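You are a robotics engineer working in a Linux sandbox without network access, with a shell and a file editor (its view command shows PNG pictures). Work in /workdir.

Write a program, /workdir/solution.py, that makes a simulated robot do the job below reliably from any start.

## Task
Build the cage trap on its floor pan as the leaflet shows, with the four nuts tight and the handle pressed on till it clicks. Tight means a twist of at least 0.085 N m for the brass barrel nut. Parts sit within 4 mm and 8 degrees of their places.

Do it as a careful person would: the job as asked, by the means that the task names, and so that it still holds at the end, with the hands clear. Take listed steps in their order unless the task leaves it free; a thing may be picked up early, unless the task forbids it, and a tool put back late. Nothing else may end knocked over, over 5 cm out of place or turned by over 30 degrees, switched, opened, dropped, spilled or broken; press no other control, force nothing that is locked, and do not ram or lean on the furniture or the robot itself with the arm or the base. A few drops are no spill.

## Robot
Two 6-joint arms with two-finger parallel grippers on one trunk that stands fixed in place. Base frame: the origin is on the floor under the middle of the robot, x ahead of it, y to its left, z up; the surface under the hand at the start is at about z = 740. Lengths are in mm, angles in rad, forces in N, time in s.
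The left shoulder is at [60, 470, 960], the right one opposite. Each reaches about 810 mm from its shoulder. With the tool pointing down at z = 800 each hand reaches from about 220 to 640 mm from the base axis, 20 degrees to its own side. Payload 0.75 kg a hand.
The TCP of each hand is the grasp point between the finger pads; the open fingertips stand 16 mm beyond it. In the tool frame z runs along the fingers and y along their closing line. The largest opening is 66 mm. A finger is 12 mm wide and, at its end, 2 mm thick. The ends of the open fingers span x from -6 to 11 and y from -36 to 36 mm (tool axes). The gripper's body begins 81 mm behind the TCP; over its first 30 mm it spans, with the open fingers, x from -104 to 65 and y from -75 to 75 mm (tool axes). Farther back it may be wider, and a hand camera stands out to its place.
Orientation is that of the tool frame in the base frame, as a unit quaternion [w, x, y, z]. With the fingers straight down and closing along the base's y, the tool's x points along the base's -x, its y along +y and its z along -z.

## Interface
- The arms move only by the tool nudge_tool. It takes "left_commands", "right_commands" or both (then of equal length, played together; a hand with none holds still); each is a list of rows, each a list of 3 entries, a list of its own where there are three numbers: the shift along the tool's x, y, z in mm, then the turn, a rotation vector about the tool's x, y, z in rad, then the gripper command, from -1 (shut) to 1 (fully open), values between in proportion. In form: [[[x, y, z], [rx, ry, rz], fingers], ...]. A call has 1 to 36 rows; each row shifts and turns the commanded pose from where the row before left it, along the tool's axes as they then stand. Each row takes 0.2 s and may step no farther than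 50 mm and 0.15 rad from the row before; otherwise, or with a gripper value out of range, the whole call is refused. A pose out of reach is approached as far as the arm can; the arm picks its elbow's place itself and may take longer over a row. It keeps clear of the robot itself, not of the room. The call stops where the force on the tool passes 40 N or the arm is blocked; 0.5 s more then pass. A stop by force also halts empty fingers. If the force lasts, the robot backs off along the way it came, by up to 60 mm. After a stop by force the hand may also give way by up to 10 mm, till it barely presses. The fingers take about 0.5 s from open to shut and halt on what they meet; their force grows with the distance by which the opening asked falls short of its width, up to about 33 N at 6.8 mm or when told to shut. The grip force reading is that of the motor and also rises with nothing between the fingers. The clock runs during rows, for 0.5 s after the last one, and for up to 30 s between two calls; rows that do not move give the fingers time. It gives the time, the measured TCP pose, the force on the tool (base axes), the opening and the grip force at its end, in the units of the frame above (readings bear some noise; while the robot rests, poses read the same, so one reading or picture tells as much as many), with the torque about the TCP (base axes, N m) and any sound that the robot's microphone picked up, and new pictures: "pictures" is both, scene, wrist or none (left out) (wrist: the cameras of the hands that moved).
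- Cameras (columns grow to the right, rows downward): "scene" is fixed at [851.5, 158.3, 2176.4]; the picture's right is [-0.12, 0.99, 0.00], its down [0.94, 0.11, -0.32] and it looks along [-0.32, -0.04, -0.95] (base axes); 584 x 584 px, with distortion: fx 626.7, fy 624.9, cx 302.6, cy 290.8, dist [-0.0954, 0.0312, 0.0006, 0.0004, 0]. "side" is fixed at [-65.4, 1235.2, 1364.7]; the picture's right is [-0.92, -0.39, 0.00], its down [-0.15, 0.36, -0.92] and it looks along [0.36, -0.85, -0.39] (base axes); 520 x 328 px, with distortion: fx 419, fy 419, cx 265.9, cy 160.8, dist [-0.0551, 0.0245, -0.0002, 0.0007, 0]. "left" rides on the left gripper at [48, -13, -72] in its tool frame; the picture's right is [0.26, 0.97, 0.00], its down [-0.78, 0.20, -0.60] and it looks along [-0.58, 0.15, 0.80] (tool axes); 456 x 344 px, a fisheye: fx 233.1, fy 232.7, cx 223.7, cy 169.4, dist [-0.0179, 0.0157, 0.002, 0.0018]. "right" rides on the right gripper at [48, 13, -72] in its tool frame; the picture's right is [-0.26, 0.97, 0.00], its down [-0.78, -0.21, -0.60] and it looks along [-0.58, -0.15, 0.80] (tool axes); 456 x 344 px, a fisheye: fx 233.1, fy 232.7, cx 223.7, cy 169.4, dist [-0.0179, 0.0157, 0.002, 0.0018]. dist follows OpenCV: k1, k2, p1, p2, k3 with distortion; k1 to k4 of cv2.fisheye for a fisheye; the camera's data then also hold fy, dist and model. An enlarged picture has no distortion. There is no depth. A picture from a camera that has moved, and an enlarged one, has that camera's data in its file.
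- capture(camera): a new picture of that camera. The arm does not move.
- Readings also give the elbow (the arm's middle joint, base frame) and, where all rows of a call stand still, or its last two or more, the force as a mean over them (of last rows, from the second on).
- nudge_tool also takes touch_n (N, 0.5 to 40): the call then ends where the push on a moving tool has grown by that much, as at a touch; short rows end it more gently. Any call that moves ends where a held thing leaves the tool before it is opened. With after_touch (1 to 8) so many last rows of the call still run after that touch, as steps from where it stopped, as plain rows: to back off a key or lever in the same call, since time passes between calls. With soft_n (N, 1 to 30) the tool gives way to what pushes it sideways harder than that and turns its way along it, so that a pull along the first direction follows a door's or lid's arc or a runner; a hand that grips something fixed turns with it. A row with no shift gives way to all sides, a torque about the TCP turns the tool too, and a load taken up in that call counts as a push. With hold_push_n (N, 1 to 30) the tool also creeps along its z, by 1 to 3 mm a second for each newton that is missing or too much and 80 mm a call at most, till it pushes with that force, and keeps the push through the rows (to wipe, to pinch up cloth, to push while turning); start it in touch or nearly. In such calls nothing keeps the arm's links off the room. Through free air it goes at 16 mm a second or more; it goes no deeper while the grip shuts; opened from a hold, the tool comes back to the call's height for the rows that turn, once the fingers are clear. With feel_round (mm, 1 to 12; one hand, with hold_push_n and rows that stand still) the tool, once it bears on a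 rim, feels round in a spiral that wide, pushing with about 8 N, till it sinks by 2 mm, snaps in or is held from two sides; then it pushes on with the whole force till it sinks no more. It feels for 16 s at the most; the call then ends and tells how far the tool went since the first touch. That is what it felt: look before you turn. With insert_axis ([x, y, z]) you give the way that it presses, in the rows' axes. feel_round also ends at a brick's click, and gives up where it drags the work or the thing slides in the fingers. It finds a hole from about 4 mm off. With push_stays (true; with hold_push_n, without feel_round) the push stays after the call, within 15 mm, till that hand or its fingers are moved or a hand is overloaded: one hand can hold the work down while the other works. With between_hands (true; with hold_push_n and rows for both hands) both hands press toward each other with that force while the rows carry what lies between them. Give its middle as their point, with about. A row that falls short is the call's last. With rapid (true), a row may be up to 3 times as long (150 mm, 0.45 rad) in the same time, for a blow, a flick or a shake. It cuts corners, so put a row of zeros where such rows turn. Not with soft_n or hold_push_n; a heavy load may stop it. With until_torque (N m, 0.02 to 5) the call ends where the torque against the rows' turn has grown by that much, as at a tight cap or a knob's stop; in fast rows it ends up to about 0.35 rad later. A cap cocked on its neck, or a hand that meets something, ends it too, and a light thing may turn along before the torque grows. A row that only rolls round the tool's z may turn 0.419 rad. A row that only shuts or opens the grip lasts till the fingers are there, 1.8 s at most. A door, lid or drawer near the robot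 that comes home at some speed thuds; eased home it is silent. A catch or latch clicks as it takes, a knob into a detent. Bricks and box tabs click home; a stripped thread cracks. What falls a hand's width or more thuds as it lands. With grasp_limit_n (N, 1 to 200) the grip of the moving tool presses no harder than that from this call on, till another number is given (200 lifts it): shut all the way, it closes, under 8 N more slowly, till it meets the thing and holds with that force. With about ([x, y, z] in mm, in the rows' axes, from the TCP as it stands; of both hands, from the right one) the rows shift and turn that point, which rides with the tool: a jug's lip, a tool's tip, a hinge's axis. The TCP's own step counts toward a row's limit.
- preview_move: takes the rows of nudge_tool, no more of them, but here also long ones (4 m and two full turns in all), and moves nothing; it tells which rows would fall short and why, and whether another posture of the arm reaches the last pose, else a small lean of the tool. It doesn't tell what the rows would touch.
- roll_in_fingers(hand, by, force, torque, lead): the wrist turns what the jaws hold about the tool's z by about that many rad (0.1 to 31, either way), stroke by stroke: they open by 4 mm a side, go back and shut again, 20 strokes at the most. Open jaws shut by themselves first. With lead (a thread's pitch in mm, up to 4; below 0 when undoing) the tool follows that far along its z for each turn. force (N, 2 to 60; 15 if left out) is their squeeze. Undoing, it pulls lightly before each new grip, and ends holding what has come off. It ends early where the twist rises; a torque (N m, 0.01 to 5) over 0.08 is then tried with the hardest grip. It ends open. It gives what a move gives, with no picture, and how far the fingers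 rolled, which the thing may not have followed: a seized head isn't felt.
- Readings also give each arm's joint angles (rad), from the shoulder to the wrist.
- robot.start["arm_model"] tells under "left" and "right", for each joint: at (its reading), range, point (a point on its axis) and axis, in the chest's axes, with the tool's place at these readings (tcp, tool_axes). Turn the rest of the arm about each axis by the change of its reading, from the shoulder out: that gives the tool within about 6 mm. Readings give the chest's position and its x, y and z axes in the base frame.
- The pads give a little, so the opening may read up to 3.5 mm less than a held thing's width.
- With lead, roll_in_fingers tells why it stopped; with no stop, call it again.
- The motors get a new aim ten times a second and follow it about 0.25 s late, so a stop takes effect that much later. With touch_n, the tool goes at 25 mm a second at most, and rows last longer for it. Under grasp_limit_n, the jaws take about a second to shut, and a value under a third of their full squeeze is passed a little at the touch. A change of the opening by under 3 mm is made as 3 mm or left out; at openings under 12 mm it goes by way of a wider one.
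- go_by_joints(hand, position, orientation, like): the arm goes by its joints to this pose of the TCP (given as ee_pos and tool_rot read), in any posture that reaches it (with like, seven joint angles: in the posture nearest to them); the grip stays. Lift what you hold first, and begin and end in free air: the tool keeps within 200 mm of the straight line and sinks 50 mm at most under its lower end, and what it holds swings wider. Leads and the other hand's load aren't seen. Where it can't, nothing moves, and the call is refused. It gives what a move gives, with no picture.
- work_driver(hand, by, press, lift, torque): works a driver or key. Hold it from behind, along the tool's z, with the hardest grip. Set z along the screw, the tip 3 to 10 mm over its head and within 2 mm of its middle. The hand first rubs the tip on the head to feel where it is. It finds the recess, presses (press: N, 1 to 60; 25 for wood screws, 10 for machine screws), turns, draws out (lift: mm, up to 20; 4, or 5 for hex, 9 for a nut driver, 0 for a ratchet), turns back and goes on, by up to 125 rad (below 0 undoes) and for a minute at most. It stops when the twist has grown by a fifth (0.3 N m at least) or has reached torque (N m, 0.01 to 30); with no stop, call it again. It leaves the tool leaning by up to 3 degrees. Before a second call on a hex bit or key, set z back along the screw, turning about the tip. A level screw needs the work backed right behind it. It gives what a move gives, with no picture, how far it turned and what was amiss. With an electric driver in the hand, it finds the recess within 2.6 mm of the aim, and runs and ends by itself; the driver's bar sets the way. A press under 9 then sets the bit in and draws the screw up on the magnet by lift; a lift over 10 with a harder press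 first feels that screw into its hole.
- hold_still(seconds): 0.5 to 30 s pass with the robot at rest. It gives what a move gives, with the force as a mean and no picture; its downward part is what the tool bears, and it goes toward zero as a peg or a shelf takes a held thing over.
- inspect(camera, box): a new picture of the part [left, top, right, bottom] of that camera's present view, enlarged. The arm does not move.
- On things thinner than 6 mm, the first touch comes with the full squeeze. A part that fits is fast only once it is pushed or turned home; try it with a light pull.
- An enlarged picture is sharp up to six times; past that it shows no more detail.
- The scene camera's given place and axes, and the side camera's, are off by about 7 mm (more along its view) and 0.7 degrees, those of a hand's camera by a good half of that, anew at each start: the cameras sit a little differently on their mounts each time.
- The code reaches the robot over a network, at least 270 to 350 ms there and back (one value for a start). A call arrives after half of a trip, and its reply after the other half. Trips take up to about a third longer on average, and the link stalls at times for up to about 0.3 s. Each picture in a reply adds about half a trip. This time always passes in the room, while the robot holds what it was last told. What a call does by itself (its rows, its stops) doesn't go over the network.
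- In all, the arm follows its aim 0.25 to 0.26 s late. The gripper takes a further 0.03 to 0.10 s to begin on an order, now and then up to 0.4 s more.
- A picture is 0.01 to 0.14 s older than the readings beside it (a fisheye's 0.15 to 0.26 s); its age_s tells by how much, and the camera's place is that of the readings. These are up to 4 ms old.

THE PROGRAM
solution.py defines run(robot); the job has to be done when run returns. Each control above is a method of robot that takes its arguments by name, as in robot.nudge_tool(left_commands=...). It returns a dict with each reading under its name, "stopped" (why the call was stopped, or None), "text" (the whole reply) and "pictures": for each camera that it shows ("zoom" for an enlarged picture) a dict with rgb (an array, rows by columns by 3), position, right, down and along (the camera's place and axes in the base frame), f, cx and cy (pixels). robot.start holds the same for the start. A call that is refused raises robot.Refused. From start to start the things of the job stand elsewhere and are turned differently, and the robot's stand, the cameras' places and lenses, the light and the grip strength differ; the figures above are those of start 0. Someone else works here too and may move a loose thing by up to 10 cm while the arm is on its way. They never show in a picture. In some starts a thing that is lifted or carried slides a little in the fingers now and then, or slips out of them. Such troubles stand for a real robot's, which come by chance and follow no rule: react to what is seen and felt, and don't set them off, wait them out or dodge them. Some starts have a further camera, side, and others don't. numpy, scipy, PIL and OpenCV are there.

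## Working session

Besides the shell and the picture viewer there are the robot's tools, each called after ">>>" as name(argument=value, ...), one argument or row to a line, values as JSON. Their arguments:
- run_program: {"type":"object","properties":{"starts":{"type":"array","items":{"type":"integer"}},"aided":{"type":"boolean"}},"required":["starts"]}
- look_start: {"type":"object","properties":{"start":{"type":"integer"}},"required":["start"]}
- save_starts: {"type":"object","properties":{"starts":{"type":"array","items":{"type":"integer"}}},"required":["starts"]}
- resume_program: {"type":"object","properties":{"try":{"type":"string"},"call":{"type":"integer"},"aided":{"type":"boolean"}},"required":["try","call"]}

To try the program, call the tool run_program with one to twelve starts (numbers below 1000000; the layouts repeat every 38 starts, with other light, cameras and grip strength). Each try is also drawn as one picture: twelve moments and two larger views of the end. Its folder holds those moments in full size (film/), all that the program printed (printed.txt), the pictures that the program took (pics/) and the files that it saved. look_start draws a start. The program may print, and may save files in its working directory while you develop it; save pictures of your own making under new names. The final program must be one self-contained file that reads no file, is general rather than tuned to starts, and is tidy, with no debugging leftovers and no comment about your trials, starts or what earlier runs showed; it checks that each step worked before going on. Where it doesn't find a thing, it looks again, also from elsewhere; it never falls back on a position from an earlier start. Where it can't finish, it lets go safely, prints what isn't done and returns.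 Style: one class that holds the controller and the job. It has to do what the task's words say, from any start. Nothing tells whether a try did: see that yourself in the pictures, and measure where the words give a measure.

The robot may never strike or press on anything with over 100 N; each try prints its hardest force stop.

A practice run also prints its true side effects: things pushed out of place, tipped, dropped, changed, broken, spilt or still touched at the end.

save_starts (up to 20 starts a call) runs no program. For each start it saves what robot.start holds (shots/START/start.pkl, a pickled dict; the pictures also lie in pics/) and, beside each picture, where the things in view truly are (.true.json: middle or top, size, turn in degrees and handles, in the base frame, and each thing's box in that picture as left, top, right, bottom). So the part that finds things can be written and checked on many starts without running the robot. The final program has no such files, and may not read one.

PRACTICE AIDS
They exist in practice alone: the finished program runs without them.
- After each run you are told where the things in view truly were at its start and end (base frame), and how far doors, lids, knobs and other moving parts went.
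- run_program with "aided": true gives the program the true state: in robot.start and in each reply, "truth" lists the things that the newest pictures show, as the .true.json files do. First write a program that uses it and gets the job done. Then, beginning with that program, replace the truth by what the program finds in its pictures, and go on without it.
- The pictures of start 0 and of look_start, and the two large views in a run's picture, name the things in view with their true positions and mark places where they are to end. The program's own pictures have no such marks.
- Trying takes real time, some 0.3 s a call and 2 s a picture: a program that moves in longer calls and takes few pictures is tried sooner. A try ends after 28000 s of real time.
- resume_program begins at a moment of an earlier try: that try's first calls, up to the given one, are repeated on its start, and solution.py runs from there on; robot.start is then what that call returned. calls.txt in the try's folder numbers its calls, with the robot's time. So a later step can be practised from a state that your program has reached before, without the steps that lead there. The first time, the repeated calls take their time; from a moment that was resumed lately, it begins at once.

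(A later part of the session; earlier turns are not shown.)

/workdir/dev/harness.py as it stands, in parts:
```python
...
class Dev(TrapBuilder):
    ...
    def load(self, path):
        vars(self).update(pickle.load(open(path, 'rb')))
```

```bash
cd /workdir && cat src/d_vision.py src/e_calib.py
```

```text
    # ------------------------------------------------------------ pictures

    def camera_pose(self, camera, joints=None):
        return (self.tool(camera, joints) if camera.moves else camera.base) @ camera.mount

    @staticmethod
    def raw_pixels(camera, local):
        """Where points of a camera's frame lie in its whole picture."""
        lens = camera.lens
        angle = np.arctan2(norm(local[..., :2], axis=-1, keepdims=True), local[..., 2:])
        radius = angle if lens.get("model") == "fisheye" else np.tan(np.minimum(angle, 1.0))
        k1, k2 = lens.get("dist", (0, 0))[:2]
        radius = radius * (1 + k1 * radius ** 2 + k2 * radius ** 4)
        return unit(local[..., :2]) * radius * lens["f"] + [lens["cx"], lens["cy"]]

    def look(self, camera, points, margin=12.0):
        """An enlarged picture of these points and a margin (mm) round them, or None if they are out of view."""
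        pose = self.camera_pose(camera)
        local = apply(inv(pose), points)
        size = np.array(camera.lens["rgb"].shape[1::-1])
        pixels, border = self.raw_pixels(camera, local), margin * camera.lens["f"] / norm(local, axis=1).mean()
        low, high = np.clip([pixels.min(0) - border, pixels.max(0) + border], 0, size)
        if (high - low).min() < 1.2 * border:
            return None
        side = np.clip((high - low).max(), size.max() / 6, 250 if camera.moves else size.min())
        corner = np.clip((low + high - side) / 2, 0, size - side)
        picture = self.robot.inspect(camera=camera.name, box=[int(v) for v in (*corner, *(corner + side))])
        return self.new_view(camera, picture["pictures"]["zoom"])

    def new_view(self, camera, picture):
        """A picture with its camera's pose and with the arms as they stood in it."""
        arms = [each for arm in self.arms for each in self.arm_solids(arm, lens=arm is not camera)]
        return Record(camera=camera, joints=camera.joints, pose=self.camera_pose(camera), arms=arms, maps={},
                      image=picture["rgb"].astype(np.float32), focal=picture["f"],
                      centre=np.array([picture["cx"], picture["cy"]]) - 0.5, size=np.array(picture["rgb"].shape[1::-1]))

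    @staticmethod
    def project(view, points, pose=np.eye(4)):
        local = apply(inv(view.pose) @ pose, points)
        return local[..., :2] / np.maximum(local[..., 2:], 1) * view.focal + view.centre

    def outline(self, view, form, pose, solids):
        """The edge points of a shape that a view should show, with their pixels and normals."""
        eye = view.pose[:3, 3]
        points, tangents = apply(pose, form.edges[:, :3]), form.edges[:, 3:6] @ pose[:3, :3].T
        points = points + form.edges[:, 6:] * unit(np.cross(tangents, eye - points))
        pixels = self.project(view, points)
        normals = unit(self.project(view, points + 0.1 * tangents) - pixels)[:, ::-1] * [-1, 1]
        slants = np.round(np.arctan2(normals[:, 1], normals[:, 0]) * 8 / np.pi).astype(int) % 8
        keep = np.flatnonzero(((pixels > 5) & (pixels < view.size - 6)).all(1))
        keep = self.random.permutation(keep)[:3000]
        keep = keep[~hidden(solids + view.arms + placed(pose, form.solids), points[keep], eye)]
        cells = (pixels[keep] // 4) @ [8, 8000] + slants[keep]
        keep = keep[np.sort(np.unique(cells, return_index=True)[1])]
        return Record(view=view, points=points[keep], pixels=pixels[keep], normals=normals[keep], slants=slants[keep])

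    @staticmethod
    def edge_map(view, blur):
        """For eight directions, how much more edge there is near each pixel than around it."""
        if not view.maps:
            image = cv2.GaussianBlur(view.image, (0, 0), 0.9)
            across, down = cv2.Sobel(image, -1, 1, 0) / 4, cv2.Sobel(image, -1, 0, 1) / 4
            xx, xy, yy = (across * across).sum(2), (across * down).sum(2), (down * down).sum(2)
            strength = np.clip((np.sqrt(xx + yy) - 5) / 25, 0, 1)
            view.maps[0] = [np.float32(strength * ((c * c * xx + 2 * c * s * xy + s * s * yy) / (xx + yy + 1e-3)) ** 4)
                            for c, s in ((np.cos(a), np.sin(a)) for a in np.arange(8, dtype=np.float32) * np.pi / 8)]
        if blur not in view.maps:
            near = [cv2.GaussianBlur(layer, (0, 0), blur) for layer in view.maps[0]]
            window = (8 * blur + 9,) * 2
            view.maps[blur] = np.array([layer - cv2.blur(layer, window) for layer in near]) * np.hypot(1, blur / 1.5)
            view.maps[blur][:, [0, -1]] = view.maps[blur][:, :, [0, -1]] = 0
        return view.maps[blur]

    def rate(self, outlines, motions, blur, count=160):
        """How well the outlines lie on edges after each motion."""
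        total = np.zeros(len(motions))
        for line in outlines:
            pixels = self.project(line.view, line.points[:count], motions)
            pixels = np.clip(pixels + 0.5, 0, line.view.size - 1).astype(int)
            values = self.edge_map(line.view, blur)[line.slants[:count], pixels[..., 1], pixels[..., 0]]
            total += values.sum(1) * max(1, len(line.points) / count)
        return total / max(sum(len(line.points) for line in outlines), 20)

    @staticmethod
    def slopes(line, pivot):
        """How many pixels each edge point moves along its normal for each component of a step."""
        local = apply(inv(line.view.pose), line.points)
        ahead = -(line.normals * local[:, :2]).sum(1) / local[:, Z]
        slope = (np.c_[line.normals, ahead] * line.view.focal / local[:, 2:]) @ line.view.pose[:3, :3].T
        return np.c_[slope, np.cross(line.points - pivot, slope)]

    @staticmethod
    def crossings(line, reach):
        """The offsets (pixels) and strengths of the edges along each point's normal."""
        steps = np.arange(-reach - 2, reach + 3)
        tangents = line.normals[:, None, ::-1] * [1, -1]
        track = line.pixels[:, None] + steps[:, None] * line.normals[:, None]
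        strips = np.array([cv2.remap(line.view.image, np.float32(track + side * tangents), None, cv2.INTER_LINEAR,
                                     borderMode=cv2.BORDER_REPLICATE) for side in (-2, 0, 2)])
        change = norm(strips.mean(0)[:, 2:] - strips.mean(0)[:, :-2], axis=2)
        before, peak, after = change[:, :-2], change[:, 1:-1], change[:, 2:]
        askew = norm(strips[2] - strips[0], axis=2)[:, 2:-2]
        is_peak = (peak > before) & (peak >= after)
        offsets = steps[2:-2] + is_peak * 0.5 * (before - after) / np.minimum(before - 2 * peak + after, -1e-6)
        return offsets, is_peak * np.clip((peak - 0.7 * askew - 4) / 20, 0, 1)

    def hunt(self, outlines, pivot, prior):
        """The step within a prior that lays the outlines on edges best, by a narrowing random search."""
        root = np.linalg.cholesky(prior)
        slopes = np.concatenate([self.slopes(line, pivot) for line in outlines]) @ root
        _, widths, axes = np.linalg.svd(slopes / np.sqrt(len(slopes)), full_matrices=False)
        best, reach = np.zeros((1, 6)), np.full(6, 1.2)
        for blur in [size for size in (8, 4, 2) if size < widths[0] / 2] + [2, 1, 1]:
            count = int(np.clip(60 * np.prod(np.maximum(reach * widths / blur, 1)), 600, 12000))
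            tries = np.r_[best, best[np.arange(count) % len(best)] + self.random.normal(size=(count, 6)) * reach]
            scores = np.concatenate([self.rate(outlines, motion(batch @ axes @ root.T, pivot), blur)
                                     for batch in np.array_split(tries, 1 + count // 1500)])
            best = tries[np.argsort(0.002 * (tries ** 2).sum(1) - scores)[:6 * blur]]
            reach = np.minimum(0.9 * blur / (widths + 1e-9), 0.6)
        return best[0] @ axes @ root.T

    def align(self, views, form, pose, prior, solids, pivot=None, search=True):
        """Fits a shape's pose to the edges in the views; the prior is that of a step about the pivot."""
        pivot = apply(pose, form.middle) if pivot is None else pivot
        fit = Record(pose=pose, step=np.zeros(6), match=0.0, count=0, information=np.zeros((6, 6)), covariance=prior)
        for blur in [None] * search + [2.0, 1.1, 0.8]:
            outlines = [self.outline(view, form, fit.pose, solids) for view in views]
            outlines = [line for line in outlines if len(line.points) > 8]
            if not outlines:
                break
            if blur is None:
                fit.step = self.hunt(outlines, pivot, prior)
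            else:
                self.refine(fit, outlines, pivot + fit.step[:3], prior, blur)
            fit.pose = motion(fit.step, pivot) @ pose
        return fit

    def refine(self, fit, outlines, pivot, prior, blur):
        """Improves a fit by least squares over the edges near its outlines, weighted by how near they are."""
        slopes = np.concatenate([self.slopes(line, pivot) for line in outlines])
        offsets, strengths = np.concatenate([self.crossings(line, int(3 * blur + 1)) for line in outlines], 1)
        offsets += (slopes @ fit.step)[:, None]
        trust = min(1.0, 60 / len(slopes))  # neighbouring points share their errors
        for _ in range(8):
            weights = strengths * np.exp(-0.5 * ((offsets - (slopes @ fit.step)[:, None]) / blur) ** 2)
            weights /= weights.sum(1, keepdims=True) + 0.15
            fit.information = trust * slopes.T @ (slopes * weights.sum(1, keepdims=True)) / blur ** 2
            fit.covariance = inv(fit.information + inv(prior))
            fit.step = fit.covariance @ (trust * slopes.T @ (weights * offsets).sum(1) / blur ** 2)
        fit.match, fit.count = weights.sum() / len(slopes), len(slopes)

    # ------------------------------------------------------------ calibration

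    def sensitivity(self, camera, joints):
        """How a camera's pose changes with the errors of its base, its joints' zeros and its mount."""
        pose = self.camera_pose(camera, joints)
        pivots, axes = hinges(self.frames(camera, joints)) if camera.moves else np.zeros((2, 6, 3))
        pivots, axes = np.r_[[camera.base[:3, 3]] * 3, pivots], np.r_[np.eye(3), axes]
        turns = np.c_[np.cross(axes, pose[:3, 3] - pivots), axes]
        return np.c_[np.eye(6, 3), turns.T, np.kron(np.eye(2), pose[:3, :3])]

    def camera_doubt(self, camera, joints):
        slopes = self.sensitivity(camera, joints)
        return slopes @ camera.covariance @ slopes.T + JITTER

    def register(self, views):
        """Fits the jig in views from one standpoint, and recalibrates their camera if it is found."""
        camera, pose = views[0].camera, views[0].pose
        prior = 2 * self.camera_doubt(camera, views[0].joints)
        fit = self.align(views, self.jig.shape, np.eye(4), prior, self.kit_solids(self.jig), pose[:3, 3])
        if fit.match < 0.4 or fit.count < 150:
            return False
        weight = np.linalg.solve(np.eye(6) + fit.information @ JITTER, fit.information)
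        measured = np.linalg.solve(fit.information + inv(spread(50, 0.3)), inv(fit.covariance) @ fit.step)
        camera.sightings.append((views[0].joints, inv(motion(measured, pose[:3, 3])) @ pose, weight))
        self.recalibrate(camera)
        for view in views:
            view.pose = self.camera_pose(camera, view.joints)
        return True

    def recalibrate(self, camera):
        """Finds the errors that explain all of a camera's sightings best, discounting stray ones."""
        for round_ in range(6):
            information, pull = np.diag(camera.doubt ** -2), -camera.error / camera.doubt ** 2
            for joints, pose, weight in camera.sightings:
                miss, slopes = between(self.camera_pose(camera, joints), pose), self.sensitivity(camera, joints)
                if round_ > 1:
                    weight = weight / (1 + miss @ weight @ miss / 30)
                information += slopes.T @ weight @ slopes
                pull += slopes.T @ weight @ miss
            camera.covariance = inv(information)
            camera.error = camera.error + camera.covariance @ pull
            camera.base = motion(camera.error[:6], camera.nominal_base[:3, 3]) @ camera.nominal_base
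            camera.zero, camera.mount = camera.error[6:12], camera.nominal_mount @ motion(camera.error[12:])

    @staticmethod
    def rest_posture(arm):
        side = 1 if arm.name == "left" else -1
        return np.array([0.8 * side, -0.25, 1.85, 0, 1.5, 0])

    def park(self, arm):
        if abs(arm.joints - self.rest_posture(arm)).max() > 0.1:
            self.travel(arm, self.rest_posture(arm))

    def find_jig(self):
        """Searches the table for the jig and moves the origin of all poses to it."""
        for arm in self.arms:
            self.synchronise(arm, self.rest_posture(arm))
        middle = shift([550, 0, 740 - TABLE])
        steps = grid(np.arange(-200, 201, 10), np.arange(-300, 301, 10), [0], [0], [0], np.arange(-0.4, 0.41, 0.04))
        for camera in self.fixed * 2:
            view = self.look(camera, apply(middle, self.jig.shape.corners), 200)
            lines = [self.outline(view, self.jig.shape, middle, [])]
            motions = motion(steps, middle[:3, 3])
            scores = np.concatenate([self.rate(lines, batch, 2, 300) for batch in np.array_split(motions, 60)])
            guess = motions[scores.argmax()] @ middle
            fit = self.align([view], self.jig.shape, guess, spread([10, 10, 20], 0.02), [])
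            if fit.match > 0.45:
                break
        else:
            raise RuntimeError("the jig is not to be seen")
        eye = camera.base[:3, 3]
        yaw = np.arctan2(fit.pose[Y, X], fit.pose[X, X])
        to_kit = shift(apply(inv(fit.pose), eye)) @ turn(Z, -yaw) @ shift(-eye)
        self.scenery = ROOM + placed(to_kit, STAND)
        for camera in self.cameras.values():
            camera.base = camera.nominal_base = to_kit @ camera.nominal_base

    def survey(self, camera):
        """Enlarged pictures of the board and the table round it from a fixed camera."""
        tiles = [grid((-250, 190), (y - 190, y + 190), (0, 30)) for y in (-330, 0, 330)]
        views = [view for view in (self.look(camera, tile) for tile in tiles) if view]
        return views if views and self.register(views) else []

    def vantages(self, arm, target, ranges, elevations, count=1500):
        """Random postures from which the hand's camera has a point ahead of the fingers."""
        draw = self.random.uniform
        sights = (shift(target) @ turn(Z, draw(-np.pi, np.pi, count)) @ turn(Y, np.pi / 2 + draw(*elevations, count))
                  @ rise(-draw(*ranges, count)) @ turn(Z, draw(-np.pi, np.pi, count)))
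        postures = self.solve(arm, sights @ turn(X, -0.38) @ inv(arm.mount))
        return postures[self.leeway(postures) > 0.1]

    def calibrate(self, arm):
        """Looks at the pan from postures that tell most about the arm's errors, till these are known."""
        pan = grid((-85, 85), (-145, 145), (0, 100))
        for _ in range(20):
            if len(arm.sightings) == 9:
                return
            postures = self.vantages(arm, [0, 0, 30], (250, 380), (0.6, 1.5))[:80]
            doubts = np.array([self.camera_doubt(arm, joints) for joints in postures])
            worth = np.linalg.slogdet(doubts + 4 * JITTER)[1] - 0.6 * abs(postures - arm.joints).max(1)
            margin = 50.0 if len(arm.sightings) < 3 else 25.0
            for joints in postures[np.argsort(-worth)]:
                room = self.clearance(arm, joints, self.obstacles(arm), WIDE, limit=margin + 1)[0]
                if room > margin and self.route(arm, joints, margin):
                    self.travel(arm, joints, margin=margin)
                    self.register([self.look(arm, pan)])
                    break
        raise RuntimeError(f"the {arm.name} arm could not be calibrated")
```

```bash
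cd /workdir && cat dev/harness.py dev/e1.py dev/e2.py tools/build.py; ls runs; ls runs/010_start0
```

```text
import os, pickle, time, traceback, sys
np.set_printoptions(precision=2, suppress=True, linewidth=200)
START = int(os.getcwd().rsplit('start', 1)[1].split('_')[0]) if 'start' in os.getcwd() else -1


class Proxy:
    def __init__(self, robot):
        self._r = robot; self.start = robot.start; self.Refused = robot.Refused; self.n = 0; self.t = 0; self.truth = robot.start.get('truth')
        self.f = open('replies.txt', 'w')

    def __getattr__(self, k):
        def call(**kw):
            r = getattr(self._r, k)(**kw); self.n += 1; self.t = r.get('t', self.t)
            if r.get('truth'): self.truth = r['truth']
            extra = [l for l in r['text'].split('\n') if l and not l.startswith(('left_', 'right_', 't:', 'chest', 'truth'))]
            self.f.write(f"{self.n} {k} t={self.t} {' | '.join(extra)[:600]}\n"); self.f.flush()
            if 'ound' in r['text'] and k != 'inspect': log('SOUND', [l for l in extra if 'ound' in l])
            return r
        return call


LOG = open('log.txt', 'w'); T0 = time.time(); PX = None
def log(*a):
    print(f"[{PX.n if PX else 0} t{PX.t if PX else 0:.0f} w{time.time()-T0:.0f}]", *[round(float(x), 2) if isinstance(x, (float, np.floating)) else x for x in a], file=LOG, flush=True)


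class Dev(TrapBuilder):
    shot = 0

    def __init__(self, robot):
        global PX
        PX = Proxy(robot)
        super().__init__(PX)

    def draw(self, views, form, pose, solids, tag, before=None):
        ims = []
        state = self.random.bit_generator.state
        for v in views:
            im = np.ascontiguousarray(v.image[:, :, ::-1].astype(np.uint8))
            if form is not None:
                for p, col in ((before, (255, 255, 0)), (pose, (0, 0, 255))):
                    if p is not None:
                        for u, w in self.outline(v, form, p, solids).pixels: cv2.circle(im, (int(u * 16), int(w * 16)), 10, col, -1, cv2.LINE_AA, 4)
            cv2.putText(im, f'{PX.n} {tag} {v.camera.name}', (3, 12), 0, .45, (0, 255, 255), 1)
            ims.append(cv2.resize(im, (456 * im.shape[1] // im.shape[0], 456), interpolation=cv2.INTER_AREA))
        self.random.bit_generator.state = state
        os.makedirs('dbg', exist_ok=True); Dev.shot += 1
        if ims: cv2.imwrite(f'dbg/{PX.n:04d}_{Dev.shot:03d}_{tag.split()[0]}.jpg', np.hstack(ims), [1, 88])

    def register(self, views):
        p0 = views[0].pose; ok = super().register(views); f = self.lastfit
        log('register', views[0].camera.name, ok, 'match', f.match, f.count, 'step', f.step * [1, 1, 1, 1e3, 1e3, 1e3], 'moved', between(p0, views[0].pose) * [1, 1, 1, 1e3, 1e3, 1e3])
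        self.draw(views, self.jig.shape, np.eye(4), self.kit_solids(self.jig), 'reg %.2f' % f.match)
        return ok

    def align(self, *a, **k):
        self.lastfit = super().align(*a, **k); return self.lastfit

    def save(self, tag):
        d = {k: v for k, v in vars(self).items() if k not in ('robot', 'lastfit')}
        d['reply'] = {k: v for k, v in self.reply.items() if k != 'pictures'}
        os.makedirs('state', exist_ok=True); pickle.dump(d, open(f'state/{PX.n:04d}_{tag}.pkl', 'wb')); log('saved', tag)

    def load(self, path):
        vars(self).update(pickle.load(open(path, 'rb')))
class E(Dev):
    def part(self, name, form, pose, mass=0.02):
        form.mass = mass; p = Record(name=name, shape=form, pose=pose); self.parts.append(p); return p

    def measure(self, part, cams, prior, tag='', points=None):
        pts = apply(part.pose, part.shape.corners if points is None else points)
        views = [v for v in (self.look(c, pts) for c in cams) if v]
        solids = self.kit_solids(part)
        fit = self.align(views, part.shape, part.pose, prior, solids)
        self.draw(views, part.shape, fit.pose, solids, f'{part.name} {tag} {fit.match:.2f}')
        log('measure', part.name, tag, fit.match, fit.count, 'pos', fit.pose[:3, 3], 'rot', np.degrees(between(np.eye(4), fit.pose)[3:]), 'step', fit.step * [1, 1, 1, 57, 57, 57], 'sd', np.sqrt(np.diag(fit.covariance)) * [1, 1, 1, 57, 57, 57])
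        part.pose = fit.pose
        for a in self.arms:
            if a.held is part: a.grip = inv(self.tool(a)) @ part.pose

    def watch(self, arm, target):
        P = self.vantages(arm, target, (280, 340), (0.3, 0.6), 6000)
        s = 1 if arm.name == 'left' else -1
        for q in P[np.argsort(-s * self.tool(arm, P)[:, 1, 3] + 20 * abs(P[:, 5]))]:
            if self.clearance(arm, q, self.obstacles(arm), WIDE, limit=21)[0] > 20 and self.route(arm, q): return self.travel(arm, q)

    def st(self, arm, tag, goal=None):
        r = self.reply; n = arm.name
        log(tag, 'pinch', apply(self.tool(arm), PINCH), 'err' , between(goal, self.tool(arm)) * [1, 1, 1, 1e3, 1e3, 1e3] if goal is not None else '', 'open', arm.opening, 'ff', r[n + '_finger_force'], 'F', r[n + '_ft_force'], 'T', r[n + '_wrist_torque'])

    def to(self, arm, T, tag, pace=10, settle=True):
        self.glide(arm, T, pace); self.st(arm, tag, T)
        if settle:
            n = PX.n; self.settle(arm, T, tolerance=0.6); self.st(arm, f' settled {PX.n - n}', T)

    def pick(self, arm, part, G, width):
        self.travel(arm, self.solve(arm, part.pose @ G @ rise(-60)), WIDE)
        self.measure(part, [arm, self.fixed[0]], spread(2, 0.03), 'pre')
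        self.glide(arm, part.pose @ G, 15, min(width + 22, 66)); self.st(arm, 'at', part.pose @ G); self.settle(arm, part.pose @ G)
        self.set_jaws(arm, 0); self.st(arm, 'shut', part.pose @ G)
        arm.held, arm.grip = part, inv(self.tool(arm)) @ part.pose
        self.to(arm, rise(50) @ self.tool(arm), 'lift', settle=False)

    def place(self, arm, goal, entry, rest=True):
        part = arm.held; both = [arm, self.other(arm)]
        self.travel(arm, self.solve(arm, rise(entry + 15) @ goal @ inv(arm.grip)))
        self.measure(part, both, spread(2, 0.04), 'held')
        self.to(arm, rise(entry + 2) @ goal @ inv(arm.grip), 'hover')
        self.measure(part, both, spread(1, 0.02), 'hover')
        self.to(arm, rise(max(entry - 10, 0)) @ goal @ inv(arm.grip), 'entered', 3, False)
        self.measure(part, both, spread(1, 0.02), 'entered')
        if rest:
            self.to(arm, rise(-3) @ goal @ inv(arm.grip), 'down', 8, False)
            self.measure(part, both, spread(1, 0.02), 'down')

    def release(self, arm):
        part = arm.held; arm.held = None; self.set_jaws(arm, arm.opening + 12); self.st(arm, 'open')
        self.glide(arm, self.tool(arm) @ rise(-60)); self.set_jaws(arm, WIDE)
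        self.measure(part, [arm, self.other(arm)], spread(2, 0.03), 'placed')


def run(robot):
    b = E(robot); L, R = b.arms
    try:
        posts = [b.part(f'post{k}', post(), shift([-85, -200 - 62 * k, 0]), .05) for k in range(4)]
        rf = b.part('roof', roof(), shift([45, -300, 12]), .1)
        tr = b.part('treadle', treadle(), shift([-145, 122.5, 8]))
        gd = b.part('guard', mesh_panel(38, 62), shift([-105, 315, 0]))
        ep = b.part('end', mesh_panel(44, 100), shift([-105, 385, 0]))
        sh = b.part('shutter', shutter(), shift([-105, 245, 0]))
        lp = [b.part('long', mesh_panel(102, 100), shift([x, 300, 0]) @ turn(Z, np.pi / 2)) for x in (20, 85)]
        nt = b.part('nut', nut(), shift([-197, -248, 0]))
        hd = b.part('handle', handle(), shift([-176, -127, 0]) @ turn(Z, -0.55))
        b.find_jig(); log('jig', b.lastfit.match, L.base[:3, 3])
        b.survey(b.fixed[0])
        for a in b.arms:
            b.calibrate(a); b.park(a); log('cal', a.error * np.r_[[1] * 3, [1e3] * 9, [1] * 3, [1e3] * 3])
        b.save('cal')
        if START == 0:
            b.watch(L, [-52, -110, 110])
            b.pick(R, nt, grasps([(0, 0, 9)], [0], [0])[0], 14)
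            goal = shift([-52, -110, 111]); b.place(R, goal, 11, False); b.save('nuton')
            R.held = None
            for k in range(8):
                b.note(b.robot.roll_in_fingers(hand='right', by=6.28, force=15, lead=1.0, torque=0.12)); b.st(R, 'rolled')
                b.measure(nt, [L], spread([1, 1, 3], 0.02), 'rolled')
        if START == 38:
            b.watch(L, [-52, -110, 110]); p = posts[0]
            G = grasps([(3, 0, 100)], [0], [0])[0]
            b.travel(R, b.solve(R, p.pose @ G @ rise(-60)), 45)
            for d in (0, 8, 16, 30):
                b.to(R, p.pose @ shift([-3, -3, -d]) @ G, 'depth'); b.set_jaws(R, 0); b.st(R, f'depth {d}'); b.set_jaws(R, 45)
            b.glide(R, p.pose @ G @ rise(-60))
            b.pick(R, p, grasps([(0, -3, 88)], [0], [0])[0], 20)
            b.place(R, shift([-52, -110, 3]) @ turn(Z, np.pi / 2), 119); b.release(R)
            b.pick(R, posts[1], grasps([(3, 0, 92)], [-90], [35])[0], 20)
            b.place(R, shift([52, -110, 3]) @ turn(Z, np.pi), 119); b.release(R)
        if START == 76:
            b.watch(R, [0, 20, 30])
            b.pick(L, tr, grasps([(0, 41, 12)], [0], [0])[0], 3)
            b.place(L, shift([0, -7.5, 3]), 11); b.release(L)
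            b.pick(L, gd, grasps([(0, 0, 50)], [0], [0])[0], 3)
            b.place(L, shift([0, 52, 3]), 14); b.release(L)
            b.pick(L, lp[0], grasps([(50, 0, 88)], [180], [35])[0], 3)
            b.place(L, shift([-52, 0, 30]) @ turn(Z, np.pi / 2), 80, False)
        if START == 114:
            b.watch(L, [0, -100, 110])
            b.pick(R, hd, grasps([(0, 0, 19)], [-90], [0])[0], 14)
            goal = shift([45, -280, 32]); b.place(R, goal, 12, False); b.save('handle')
            T = goal @ inv(R.grip)
            for d in (5, 10, 15, 20, 25, 30): b.to(R, rise(-d) @ T, f'press {d}', 3, False)
            b.to(R, T, 'relax', 10, False); b.release(R); hd.pose = None
            b.pick(R, rf, grasps([(0, 6, 40)], [90], [30])[0], 16)
            b.place(R, shift([0, 0, 108]), 14, False)
    except Exception:
        log(traceback.format_exc()); print(traceback.format_exc()[-500:])
def run(robot):
    b = Dev(robot); L, R = b.arms; D = []
    b.FG, b.BG, k = {0: (1, 1, 1), 38: (.8, 1, 1), 76: (.8, .7, 2), 114: (.6, 1, 2)}[START]
    b.FINE = np.array([3, 3, 5, 7, 7, 20]) * 1e-4 * k
    b.synchronise(L, b.rest_posture(L)); rng = np.random.default_rng(1)
    Ts = [shift([400, -80, 990]) @ turn(Z, .5) @ turn(Y, np.pi), shift([500, -50, 980]) @ turn(Z, 1.57) @ turn(Y, np.pi - .7), shift([450, -30, 900]) @ turn(Z, 0) @ turn(Y, np.pi - .5)]
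    b.synchronise(R, b.solve(R, Ts[0]))
    for n in range(12):
        T = shift(rng.normal(0, 2, 3)) @ Ts[n // 4]
        b.follow(R, b.paced(R, b.line(R, rise(14) @ shift(rng.normal(0, 1.5, 3)) @ T), 30, .12))
        for z in (11, 9, 7, 5, 3, 1, -4):
            G = rise(z) @ T; q0 = R.joints; b.follow(R, b.solve(R, G)[None]); p = apply(inv(T), T[:3, 3] - [0, 0, 100])
            D.append((n, z, apply(b.tool(R), p) - apply(G, p), between(G, b.tool(R)), q0, R.joints, R.command, b.solve(R, G)))
    pickle.dump(D, open('w.pkl', 'wb'))
import glob,sys,os
os.chdir('/workdir')
src=''.join(open(f).read() for f in sorted(glob.glob('src/[a-z]_*.py')))
open('core.py','w').write(src)
if len(sys.argv)>1:
    if sys.argv[1]=='final': open('solution.py','w').write(src)
    else: open('solution.py','w').write(src+'\n\n'+open('dev/harness.py').read()+'\n\n'+open(f'dev/{sys.argv[2]}.py').read())
002_start0
003_start1
004_start0
004_start1
004_start2
004_start3
005_start1
005_start10
005_start11
005_start19
005_start2
005_start4
005_start6
005_start8
006_start0
006_start13
006_start6
006_start9
007_start0
007_start6
008_start0
009_start0
009_start114
009_start38
009_start76
010_start0
010_start114
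010_start38
010_start76
011_start38
012_start0
012_start114
012_start38
012_start76
calls.txt
dbg
film
film.png
log.txt
pics
printed.txt
replies.txt
solution.py
state
```

View /workdir/start0/pics/000_scene.png

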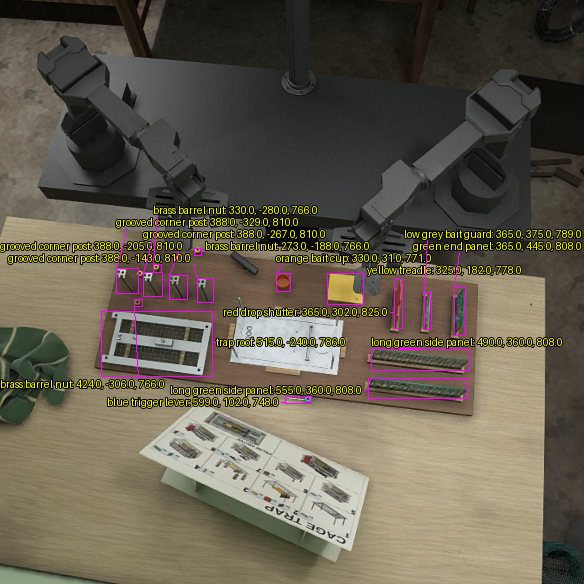

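```bash
cd /workdir && ls v pics runs/002_start0/pics runs/003_start1/pics | head -120; cat runs/010_start114/log.txt | tail -20; cat runs/010_start0/log.txt | tail -45 | cut -c1-260
```

```text
pics:

runs/002_start0/pics:
000_left.json
000_left.png
000_right.json
000_right.png
000_scene.json
000_scene.png
000_side.json
000_side.png
001_zoom.json
001_zoom.png
002_zoom.json
002_zoom.png
003_zoom.json
003_zoom.png
004_zoom.json
004_zoom.png
005_zoom.json
005_zoom.png
006_zoom.json
006_zoom.png
007_zoom.json
007_zoom.png
008_zoom.json
008_zoom.png
009_zoom.json
009_zoom.png
010_zoom.json
010_zoom.png
011_zoom.json
011_zoom.png
012_zoom.json
012_zoom.png

runs/003_start1/pics:
000_left.json
000_left.png
000_right.json
000_right.png
000_scene.json
000_scene.png
000_side.json
000_side.png
001_zoom.json
001_zoom.png
002_zoom.json
002_zoom.png
003_zoom.json
003_zoom.png
004_zoom.json
004_zoom.png
005_zoom.json
005_zoom.png
006_zoom.json
006_zoom.png
007_zoom.json
007_zoom.png
008_zoom.json
008_zoom.png
009_zoom.json
009_zoom.png
010_zoom.json
010_zoom.png
012_zoom.json
012_zoom.png
013_zoom.json
013_zoom.png
014_zoom.json
014_zoom.png
015_zoom.json
015_zoom.png
016_zoom.json
016_zoom.png
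017_zoom.json
017_zoom.png
018_zoom.json
018_zoom.png
019_zoom.json
019_zoom.png
020_zoom.json
020_zoom.png
022_zoom.json
022_zoom.png
023_zoom.json
023_zoom.png
024_zoom.json
024_zoom.png
025_zoom.json
025_zoom.png

v:
C.pkl
a.png
b.png
c.png
cal0.png
cal13.png
cal6.png
cal9.png
d.png
grip.png
[39 t86 w140] register right True match 0.74 1146 step [-0.37 -0.17 -0.22  1.47  0.06  1.09] moved [ 0.21  0.18  0.2  -1.08  0.12 -0.52]
[41 t90 w145] register right True match 0.74 933 step [ 0.26 -0.18 -0.28 -0.66  1.25  0.08] moved [-0.18  0.14  0.2   0.26 -0.82 -0.07]
[43 t92 w149] register right True match 0.74 971 step [-0.07 -0.11  0.15 -0.42 -0.49 -0.55] moved [ 0.06  0.05 -0.09  0.21  0.27  0.27]
[44 t97 w154] cal [-15.91  10.57   5.76  -3.18   3.5    0.65   2.99  -2.19  -4.95 -40.11   8.57 -38.1    1.54  -2.64 -13.09   4.66   4.57   2.49]
[44 t97 w154] saved cal
[48 t107 w170] measure handle pre 0.51 249 pos [-178.59 -128.09   -3.76] rot [  1.87   2.46 -32.22] step [-2.18 -1.65 -3.78  2.42  1.82 -0.71] sd [0.17 0.17 0.55 0.56 0.44 0.13]
[48 t107 w170] Traceback (most recent call last):
  File "solution.py", line 1022, in run
    b.pick(R, hd, grasps([(0, 0, 19)], [-90], [0])[0], 14)
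    ~~~~~~^^^^^^^^^^^^^^^^^^^^^^^^^^^^^^^^^^^^^^^^^^^^^^^^
  File "solution.py", line 953, in pick
    self.glide(arm, part.pose @ G, 15, min(width + 22, 66)); self.st(arm, 'at', part.pose @ G); self.settle(arm, part.pose @ G)
    ~~~~~~~~~~^^^^^^^^^^^^^^^^^^^^^^^^^^^^^^^^^^^^^^^^^^^^^
  File "solution.py", line 579, in glide
    self.follow(arm, self.paced(arm, self.line(arm, goal), pace, 0.1), jaws)
                                     ~~~~~~~~~^^^^^^^^^^^
  File "solution.py", line 574, in line
    raise RuntimeError(f"the {arm.name} arm does not reach")
RuntimeError: the right arm does not reach

[14 t30 w56] register left True match 0.75 908 step [-0.19  1.25 -0.78 -1.66 -1.    1.16] moved [ 0.12 -1.15  0.73  1.89  0.75 -0.98]
[16 t34 w63] register left True match 0.76 952 step [ 0.6  -0.15  0.55 -0.49  1.51 -0.39] moved [-0.44  0.13 -0.46  0.32 -1.05  0.16]
[18 t38 w70] register left True match 0.75 1202 step [0.15 0.16 0.1  1.06 0.71 0.43] moved [-0.08 -0.09 -0.02 -0.66 -0.36 -0.32]
[20 t42 w77] register left True match 0.76 986 step [ 0.33 -0.1   0.45  0.34 -0.94  0.92] moved [-0.27  0.09 -0.42 -0.27  0.57 -0.6 ]
[22 t46 w84] register left True match 0.76 974 step [ 0.07 -0.06  0.02  0.12  0.41 -0.09] moved [-0.04  0.04 -0.01 -0.08 -0.22  0.  ]
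[24 t49 w92] register left True match 0.77 751 step [ 0.15 -0.1  -0.08  0.26  1.    0.69] moved [-0.09  0.09  0.04 -0.19 -0.47 -0.38]
[25 t55 w98] cal [ 19.63   7.82  -0.8    2.42  -3.35  -3.   -13.76   3.66  -0.95  39.58  -0.26  24.29  -5.02   0.88   4.04  -5.79  -0.82   0.53]
[27 t61 w109] register right True match 0.75 804 step [-15.92  -2.35   3.83  32.95  43.99 -31.76] moved [ 15.96   2.71  -3.27 -32.78 -44.08  31.72]
[29 t67 w118] register right True match 0.77 1100 step [  2.96 -10.89  -1.77  -2.34 -14.46   7.9 ] moved [-2.98 10.79  1.61  2.59 13.51 -7.52]
[31 t75 w131] register right True match 0.75 1045 step [ -5.79  -0.95   1.04   5.52  -8.69 -11.63] moved [ 5.69  1.   -1.01 -5.58  8.47 11.47]
[33 t80 w138] register right True match 0.75 946 step [0.07 0.05 0.4  1.3  0.55 1.51] moved [-0.06 -0.08 -0.4  -1.1  -0.4  -1.33]
[35 t83 w144] register right True match 0.75 900 step [-0.21  0.16 -0.11  0.17 -0.93 -0.05] moved [ 0.11 -0.1   0.07 -0.06  0.58  0.04]
[37 t86 w149] register right True match 0.76 1032 step [-0.01 -0.02 -0.01  0.55  0.43  0.35] moved [-0.    0.03  0.01 -0.33 -0.21 -0.19]
[39 t89 w155] register right True match 0.75 985 step [-0.13  0.08 -0.17  0.13  0.16 -0.08] moved [ 0.1  -0.06  0.11 -0.04  0.09  0.12]
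[41 t91 w160] register right True match 0.76 864 step [-0.09 -0.02 -0.14  0.06  0.3  -0.45] moved [ 0.05  0.    0.07 -0.05 -0.07  0.19]
[43 t95 w166] register right True match 0.77 883 step [-0.05  0.01 -0.02 -0.36  0.02 -0.28] moved [ 0.03 -0.01  0.    0.21  0.01  0.15]
[44 t100 w172] cal [ 15.36  11.36  -1.32  -2.68   2.42   1.4    6.44  -0.54  -6.83 -40.18   9.21 -28.62  -3.95   1.14  -5.57 -10.08  -5.55  -4.08]
[44 t100 w172] saved cal
[48 t109 w188] measure nut pre 0.63 225 pos [-196.78 -248.35    0.05] rot [-0.27 -0.65 -0.39] step [ 0.13 -0.31  0.05 -0.27 -0.65 -0.39] sd [0.05 0.03 0.17 0.25 0.24 1.61]
[49 t112 w192] at pinch [-195.64 -248.77   10.14] err [ 1.22 -0.44  1.1  -3.14 -1.44 -3.65] open 36.0 ff 0.0 F [0.8, 0.1, -0.3] T [0.01, 0.03, 0.02]
[56 t122 w204] shut pinch [-197.22 -248.24    9.35] err [-0.36  0.08  0.3  -1.43 -0.92 -0.6 ] open 12.1 ff 32.7 F [0.4, 0.7, 0.0] T [-0.08, 0.03, 0.01]
[57 t125 w210] lift pinch [-197.22 -248.95   59.47] err [-0.01 -0.68  0.13 -1.9  -0.92 -1.06] open 12.1 ff 33.2 F [0.3, 0.0, -1.3] T [-0.06, 0.07, 0.0]
[60 t128 w220] measure nut held 0.52 136 pos [ -50.35 -109.66  147.01] rot [-2.14 -2.46  0.12] step [-0.16  0.12  0.41 -2.75 -1.69  0.13] sd [0.05 0.04 0.08 0.3  0.22 2.05]
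[61 t131 w225] hover pinch [ -51.98 -109.7   134.77] err [ 0.18  0.4   1.88  0.52 -0.24  0.78] open 12.1 ff 33.2 F [1.6, 2.3, 0.3] T [-0.08, 0.03, -0.03]
[63 t134 w230]  settled 2 pinch [ -52.16 -110.13  133.46] err [-0.01 -0.01  0.57 -0.85 -0.25  1.85] open 12.1 ff 33.1 F [0.1, 0.5, -0.8] T [0.07, -0.01, 0.0]
[65 t134 w234] measure nut hover 0.49 130 pos [ -51.83 -110.11  124.27] rot [-0.07 -1.3   0.34] step [-0.01 -0.07 -0.3  -0.02 -1.28  0.23] sd [0.06 0.04 0.11 0.28 0.26 1.12]
[66 t138 w242] entered pinch [ -51.7  -110.67  125.4 ] err [ 0.37 -0.61  4.23 -1.36 -5.22  2.42] open 12.2 ff 33.5 F [-1.0, -0.3, 2.2] T [-0.32, -0.07, 0.01]
[68 t138 w248] measure nut entered 0.54 135 pos [ -51.4  -110.91  116.28] rot [-0.3  -1.65  0.09] step [-0.06 -0.22  0.07 -0.22 -1.35 -0.05] sd [0.05 0.03 0.09 0.24 0.19 1.13]
[68 t138 w248] saved nuton
[69 t178 w353] rolled pinch [ -52.26 -106.75  124.7 ] err  open 21.1 ff 0.1 F [-4.0, -3.1, -1.9] T [0.05, -0.08, -0.03]
[70 t178 w356] measure nut rolled 0.6 83 pos [ -51.3  -111.25  114.16] rot [ 0.94 -0.49  0.07] step [ 0.26 -0.52 -2.12  1.24  1.16 -0.01] sd [0.07 0.87 0.29 0.51 0.54 1.14]
[71 t238 w495] rolled pinch [ -54.43 -107.85  104.98] err  open 42.3 ff 0.1 F [2.7, 4.0, 0.1] T [-0.07, 0.04, 0.04]
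[72 t238 w498] measure nut rolled 0.6 118 pos [ -52.87 -111.78  113.24] rot [ 1.5  -1.01  0.08] step [-1.64 -0.61 -0.93  0.55 -0.52  0.  ] sd [0.06 0.84 0.29 0.54 0.51 1.14]
[73 t314 w662] rolled pinch [ -56.73 -111.29  105.24] err  open 65.5 ff 0.0 F [-1.1, -0.7, -0.3] T [0.08, -0.08, 0.01]
[74 t314 w664] measure nut rolled 0.0 0 pos [ -52.87 -111.78  113.24] rot [ 1.5  -1.01  0.08] step [0. 0. 0. 0. 0. 0.] sd [1.   1.   3.   1.14 1.14 1.14]
[75 t368 w761] rolled pinch [ -59.57 -108.68   98.31] err  open 57.1 ff 0.1 F [-2.3, -2.4, -0.4] T [0.02, -0.06, -0.03]
[76 t368 w764] measure nut rolled 0.0 0 pos [ -52.87 -111.78  113.24] rot [ 1.5  -1.01  0.08] step [0. 0. 0. 0. 0. 0.] sd [1.   1.   3.   1.14 1.14 1.14]
[77 t405 w849] rolled pinch [ -56.7  -109.18   97.5 ] err  open 36.0 ff 0.1 F [-0.7, -1.2, -0.2] T [-0.12, 0.05, 0.05]
[78 t405 w852] measure nut rolled 0.0 0 pos [ -52.87 -111.78  113.24] rot [ 1.5  -1.01  0.08] step [0. 0. 0. 0. 0. 0.] sd [1.   1.   3.   1.14 1.14 1.14]
[79 t433 w919] rolled pinch [ -56.45 -108.82   96.56] err  open 15.1 ff 0.1 F [-0.7, -0.2, -0.8] T [-0.04, 0.04, 0.04]
[80 t433 w921] measure nut rolled 0.0 0 pos [ -52.87 -111.78  113.24] rot [ 1.5  -1.01  0.08] step [0. 0. 0. 0. 0. 0.] sd [1.   1.   3.   1.14 1.14 1.14]
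[81 t472 w1005] rolled pinch [ -51.92 -109.37   80.96] err  open 4.8 ff 14.3 F [1.3, 2.3, -0.1] T [-0.17, -0.08, -0.02]
[82 t472 w1008] measure nut rolled 0.0 0 pos [ -52.87 -111.78  113.24] rot [ 1.5  -1.01  0.08] step [0. 0. 0. 0. 0. 0.] sd [1.   1.   3.   1.14 1.14 1.14]
[83 t534 w1132] rolled pinch [ -55.98 -108.84   77.27] err  open 31.8 ff 0.0 F [1.5, 3.5, 0.8] T [-0.06, 0.06, 0.04]
[84 t534 w1134] measure nut rolled 0.65 99 pos [ -53.55 -113.18  110.11] rot [ 1.81 -0.07  0.06] step [-0.55 -1.45 -3.13  0.31  0.93 -0.01] sd [0.06 0.82 0.29 0.53 0.45 1.14]
```

```bash
cd /workdir && cat tools/mont.py; python3 tools/mont.py v/a.png 4 400 runs/002_start0/pics/0{01,02,03,04,05,06,07,08,09,10,11,12}_zoom.png; grep -v inspect runs/010_start0/replies.txt | tail -12 | cut -c1-500
```

```text
import sys,cv2,numpy as np
def mont(files,out,cols=3,size=None,labels=True):
    ims=[cv2.imread(f) if isinstance(f,str) else f for f in files]
    if size: ims=[cv2.resize(i,(size,int(size*i.shape[0]/i.shape[1])),interpolation=cv2.INTER_CUBIC) for i in ims]
    h=max(i.shape[0] for i in ims); w=max(i.shape[1] for i in ims)
    rows=(len(ims)+cols-1)//cols
    M=np.zeros((rows*h,cols*w,3),np.uint8)
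    for k,i in enumerate(ims):
        M[k//cols*h:k//cols*h+i.shape[0],k%cols*w:k%cols*w+i.shape[1]]=i
        if labels and isinstance(files[k],str): cv2.putText(M,files[k].split('/')[-1][:-4],(k%cols*w+4,k//cols*h+14),0,0.45,(0,255,255),1)
    cv2.imwrite(out,M)
if __name__=='__main__':
    mont(sys.argv[4:],sys.argv[1],int(sys.argv[2]),int(sys.argv[3]) or None)
61 nudge_tool t=131.3 right joints allow a turn about the tool's z of: [2.094, -3.84]
62 nudge_tool t=132.7 right joints allow a turn about the tool's z of: [2.094, -3.84]
63 nudge_tool t=134.1 right joints allow a turn about the tool's z of: [2.094, -3.84]
66 nudge_tool t=137.5 right joints allow a turn about the tool's z of: [2.094, -3.84]
69 roll_in_fingers t=177.8 fingers rolled: 6.283 | strokes: 6
71 roll_in_fingers t=238.5 fingers rolled: 5.969 | strokes: 7
73 roll_in_fingers t=314.0 fingers rolled: 4.032 | strokes: 5
75 roll_in_fingers t=367.9 fingers rolled: 6.283 | strokes: 5
77 roll_in_fingers t=405.3 fingers rolled: 6.283 | strokes: 3
79 roll_in_fingers t=433.1 fingers rolled: 6.283 | strokes: 3
81 roll_in_fingers t=472.2 fingers rolled: 4.538 | strokes: 2 | stopped: the grip shut on nothing
83 roll_in_fingers t=533.6 fingers rolled: 6.283 | strokes: 7
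```

View /workdir/v/a.png

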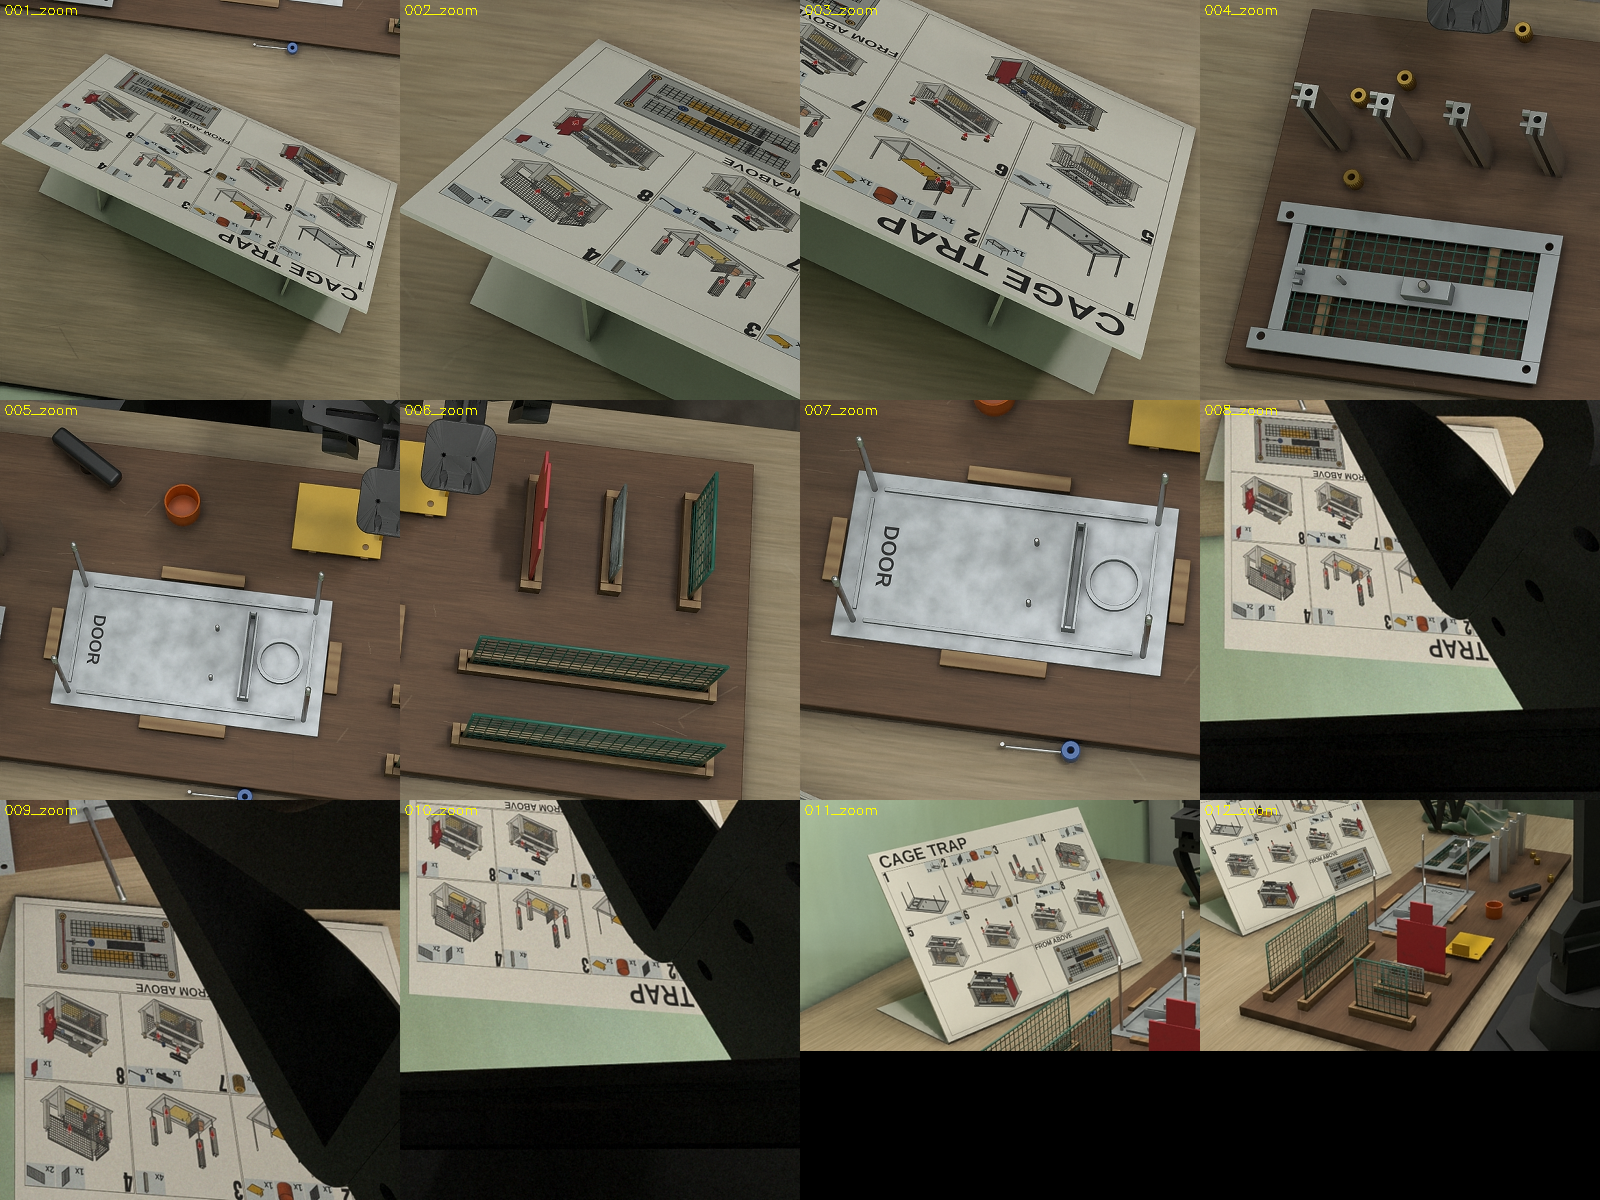

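```bash
cd /workdir && ls runs/010_start114/dbg | tail -3; ls runs/010_start114/pics | tail -4; python3 tools/mont.py v/a.png 2 700 $(ls runs/010_start114/pics/*zoom.png | tail -2); grep -i handle runs/010_start114/printed.txt; cat runs/010_start114/printed.txt | head -20; python3 - <<'E'
import json,glob
for s in range(20):
    t=json.load(open(f'shots/{s}/pics/000_scene.true.json'))['things']
    print(s,[x['name'] for x in t if 'handle' in x['name']], len(t))
    if s==0: print(t[0], [x['name'] for x in t])
    break
E
```

```text
0041_018_reg.jpg
0043_019_reg.jpg
0048_020_handle.jpg
063_zoom.json
063_zoom.png
064_zoom.json
064_zoom.png
.glide(arm, part.pose @ G, 15, min(width + 22, 66)); self.st(arm, 'at', part.pose @ G); self.settle(arm, part.pose @ G)
    ~~~~~~~~~~^^^^^^^^^^^^^^^^^^^^^^^^^^^^^^^^^^^^^^^^^^^^^
  File "solution.py", line 579, in glide
    self.follow(arm, self.paced(arm, self.line(arm, goal), pace, 0.1), jaws)
                                     ~~~~~~~~~^^^^^^^^^^^
  File "solution.py", line 574, in line
    raise RuntimeError(f"the {arm.name} arm does not reach")
RuntimeError: the right arm does not reach

0 [] 16
{'name': 'yellow treadle', 'centre': [325.0, 182.0, 778.0], 'size': [85.0, 68.0, 24.0], 'yaw': -90.0, 'tilt': 0, 'foot_top_z': [766.0, 790.0], 'box': [327, 273, 363, 304]} ['yellow treadle', 'orange bait cup', 'grooved corner post', 'grooved corner post', 'grooved corner post', 'grooved corner post', 'long green side panel', 'long green side panel', 'green end panel', 'low grey bait guard', 'red drop shutter', 'trap roof', 'blue trigger lever', 'brass barrel nut', 'brass barrel nut', 'brass barrel nut']
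```

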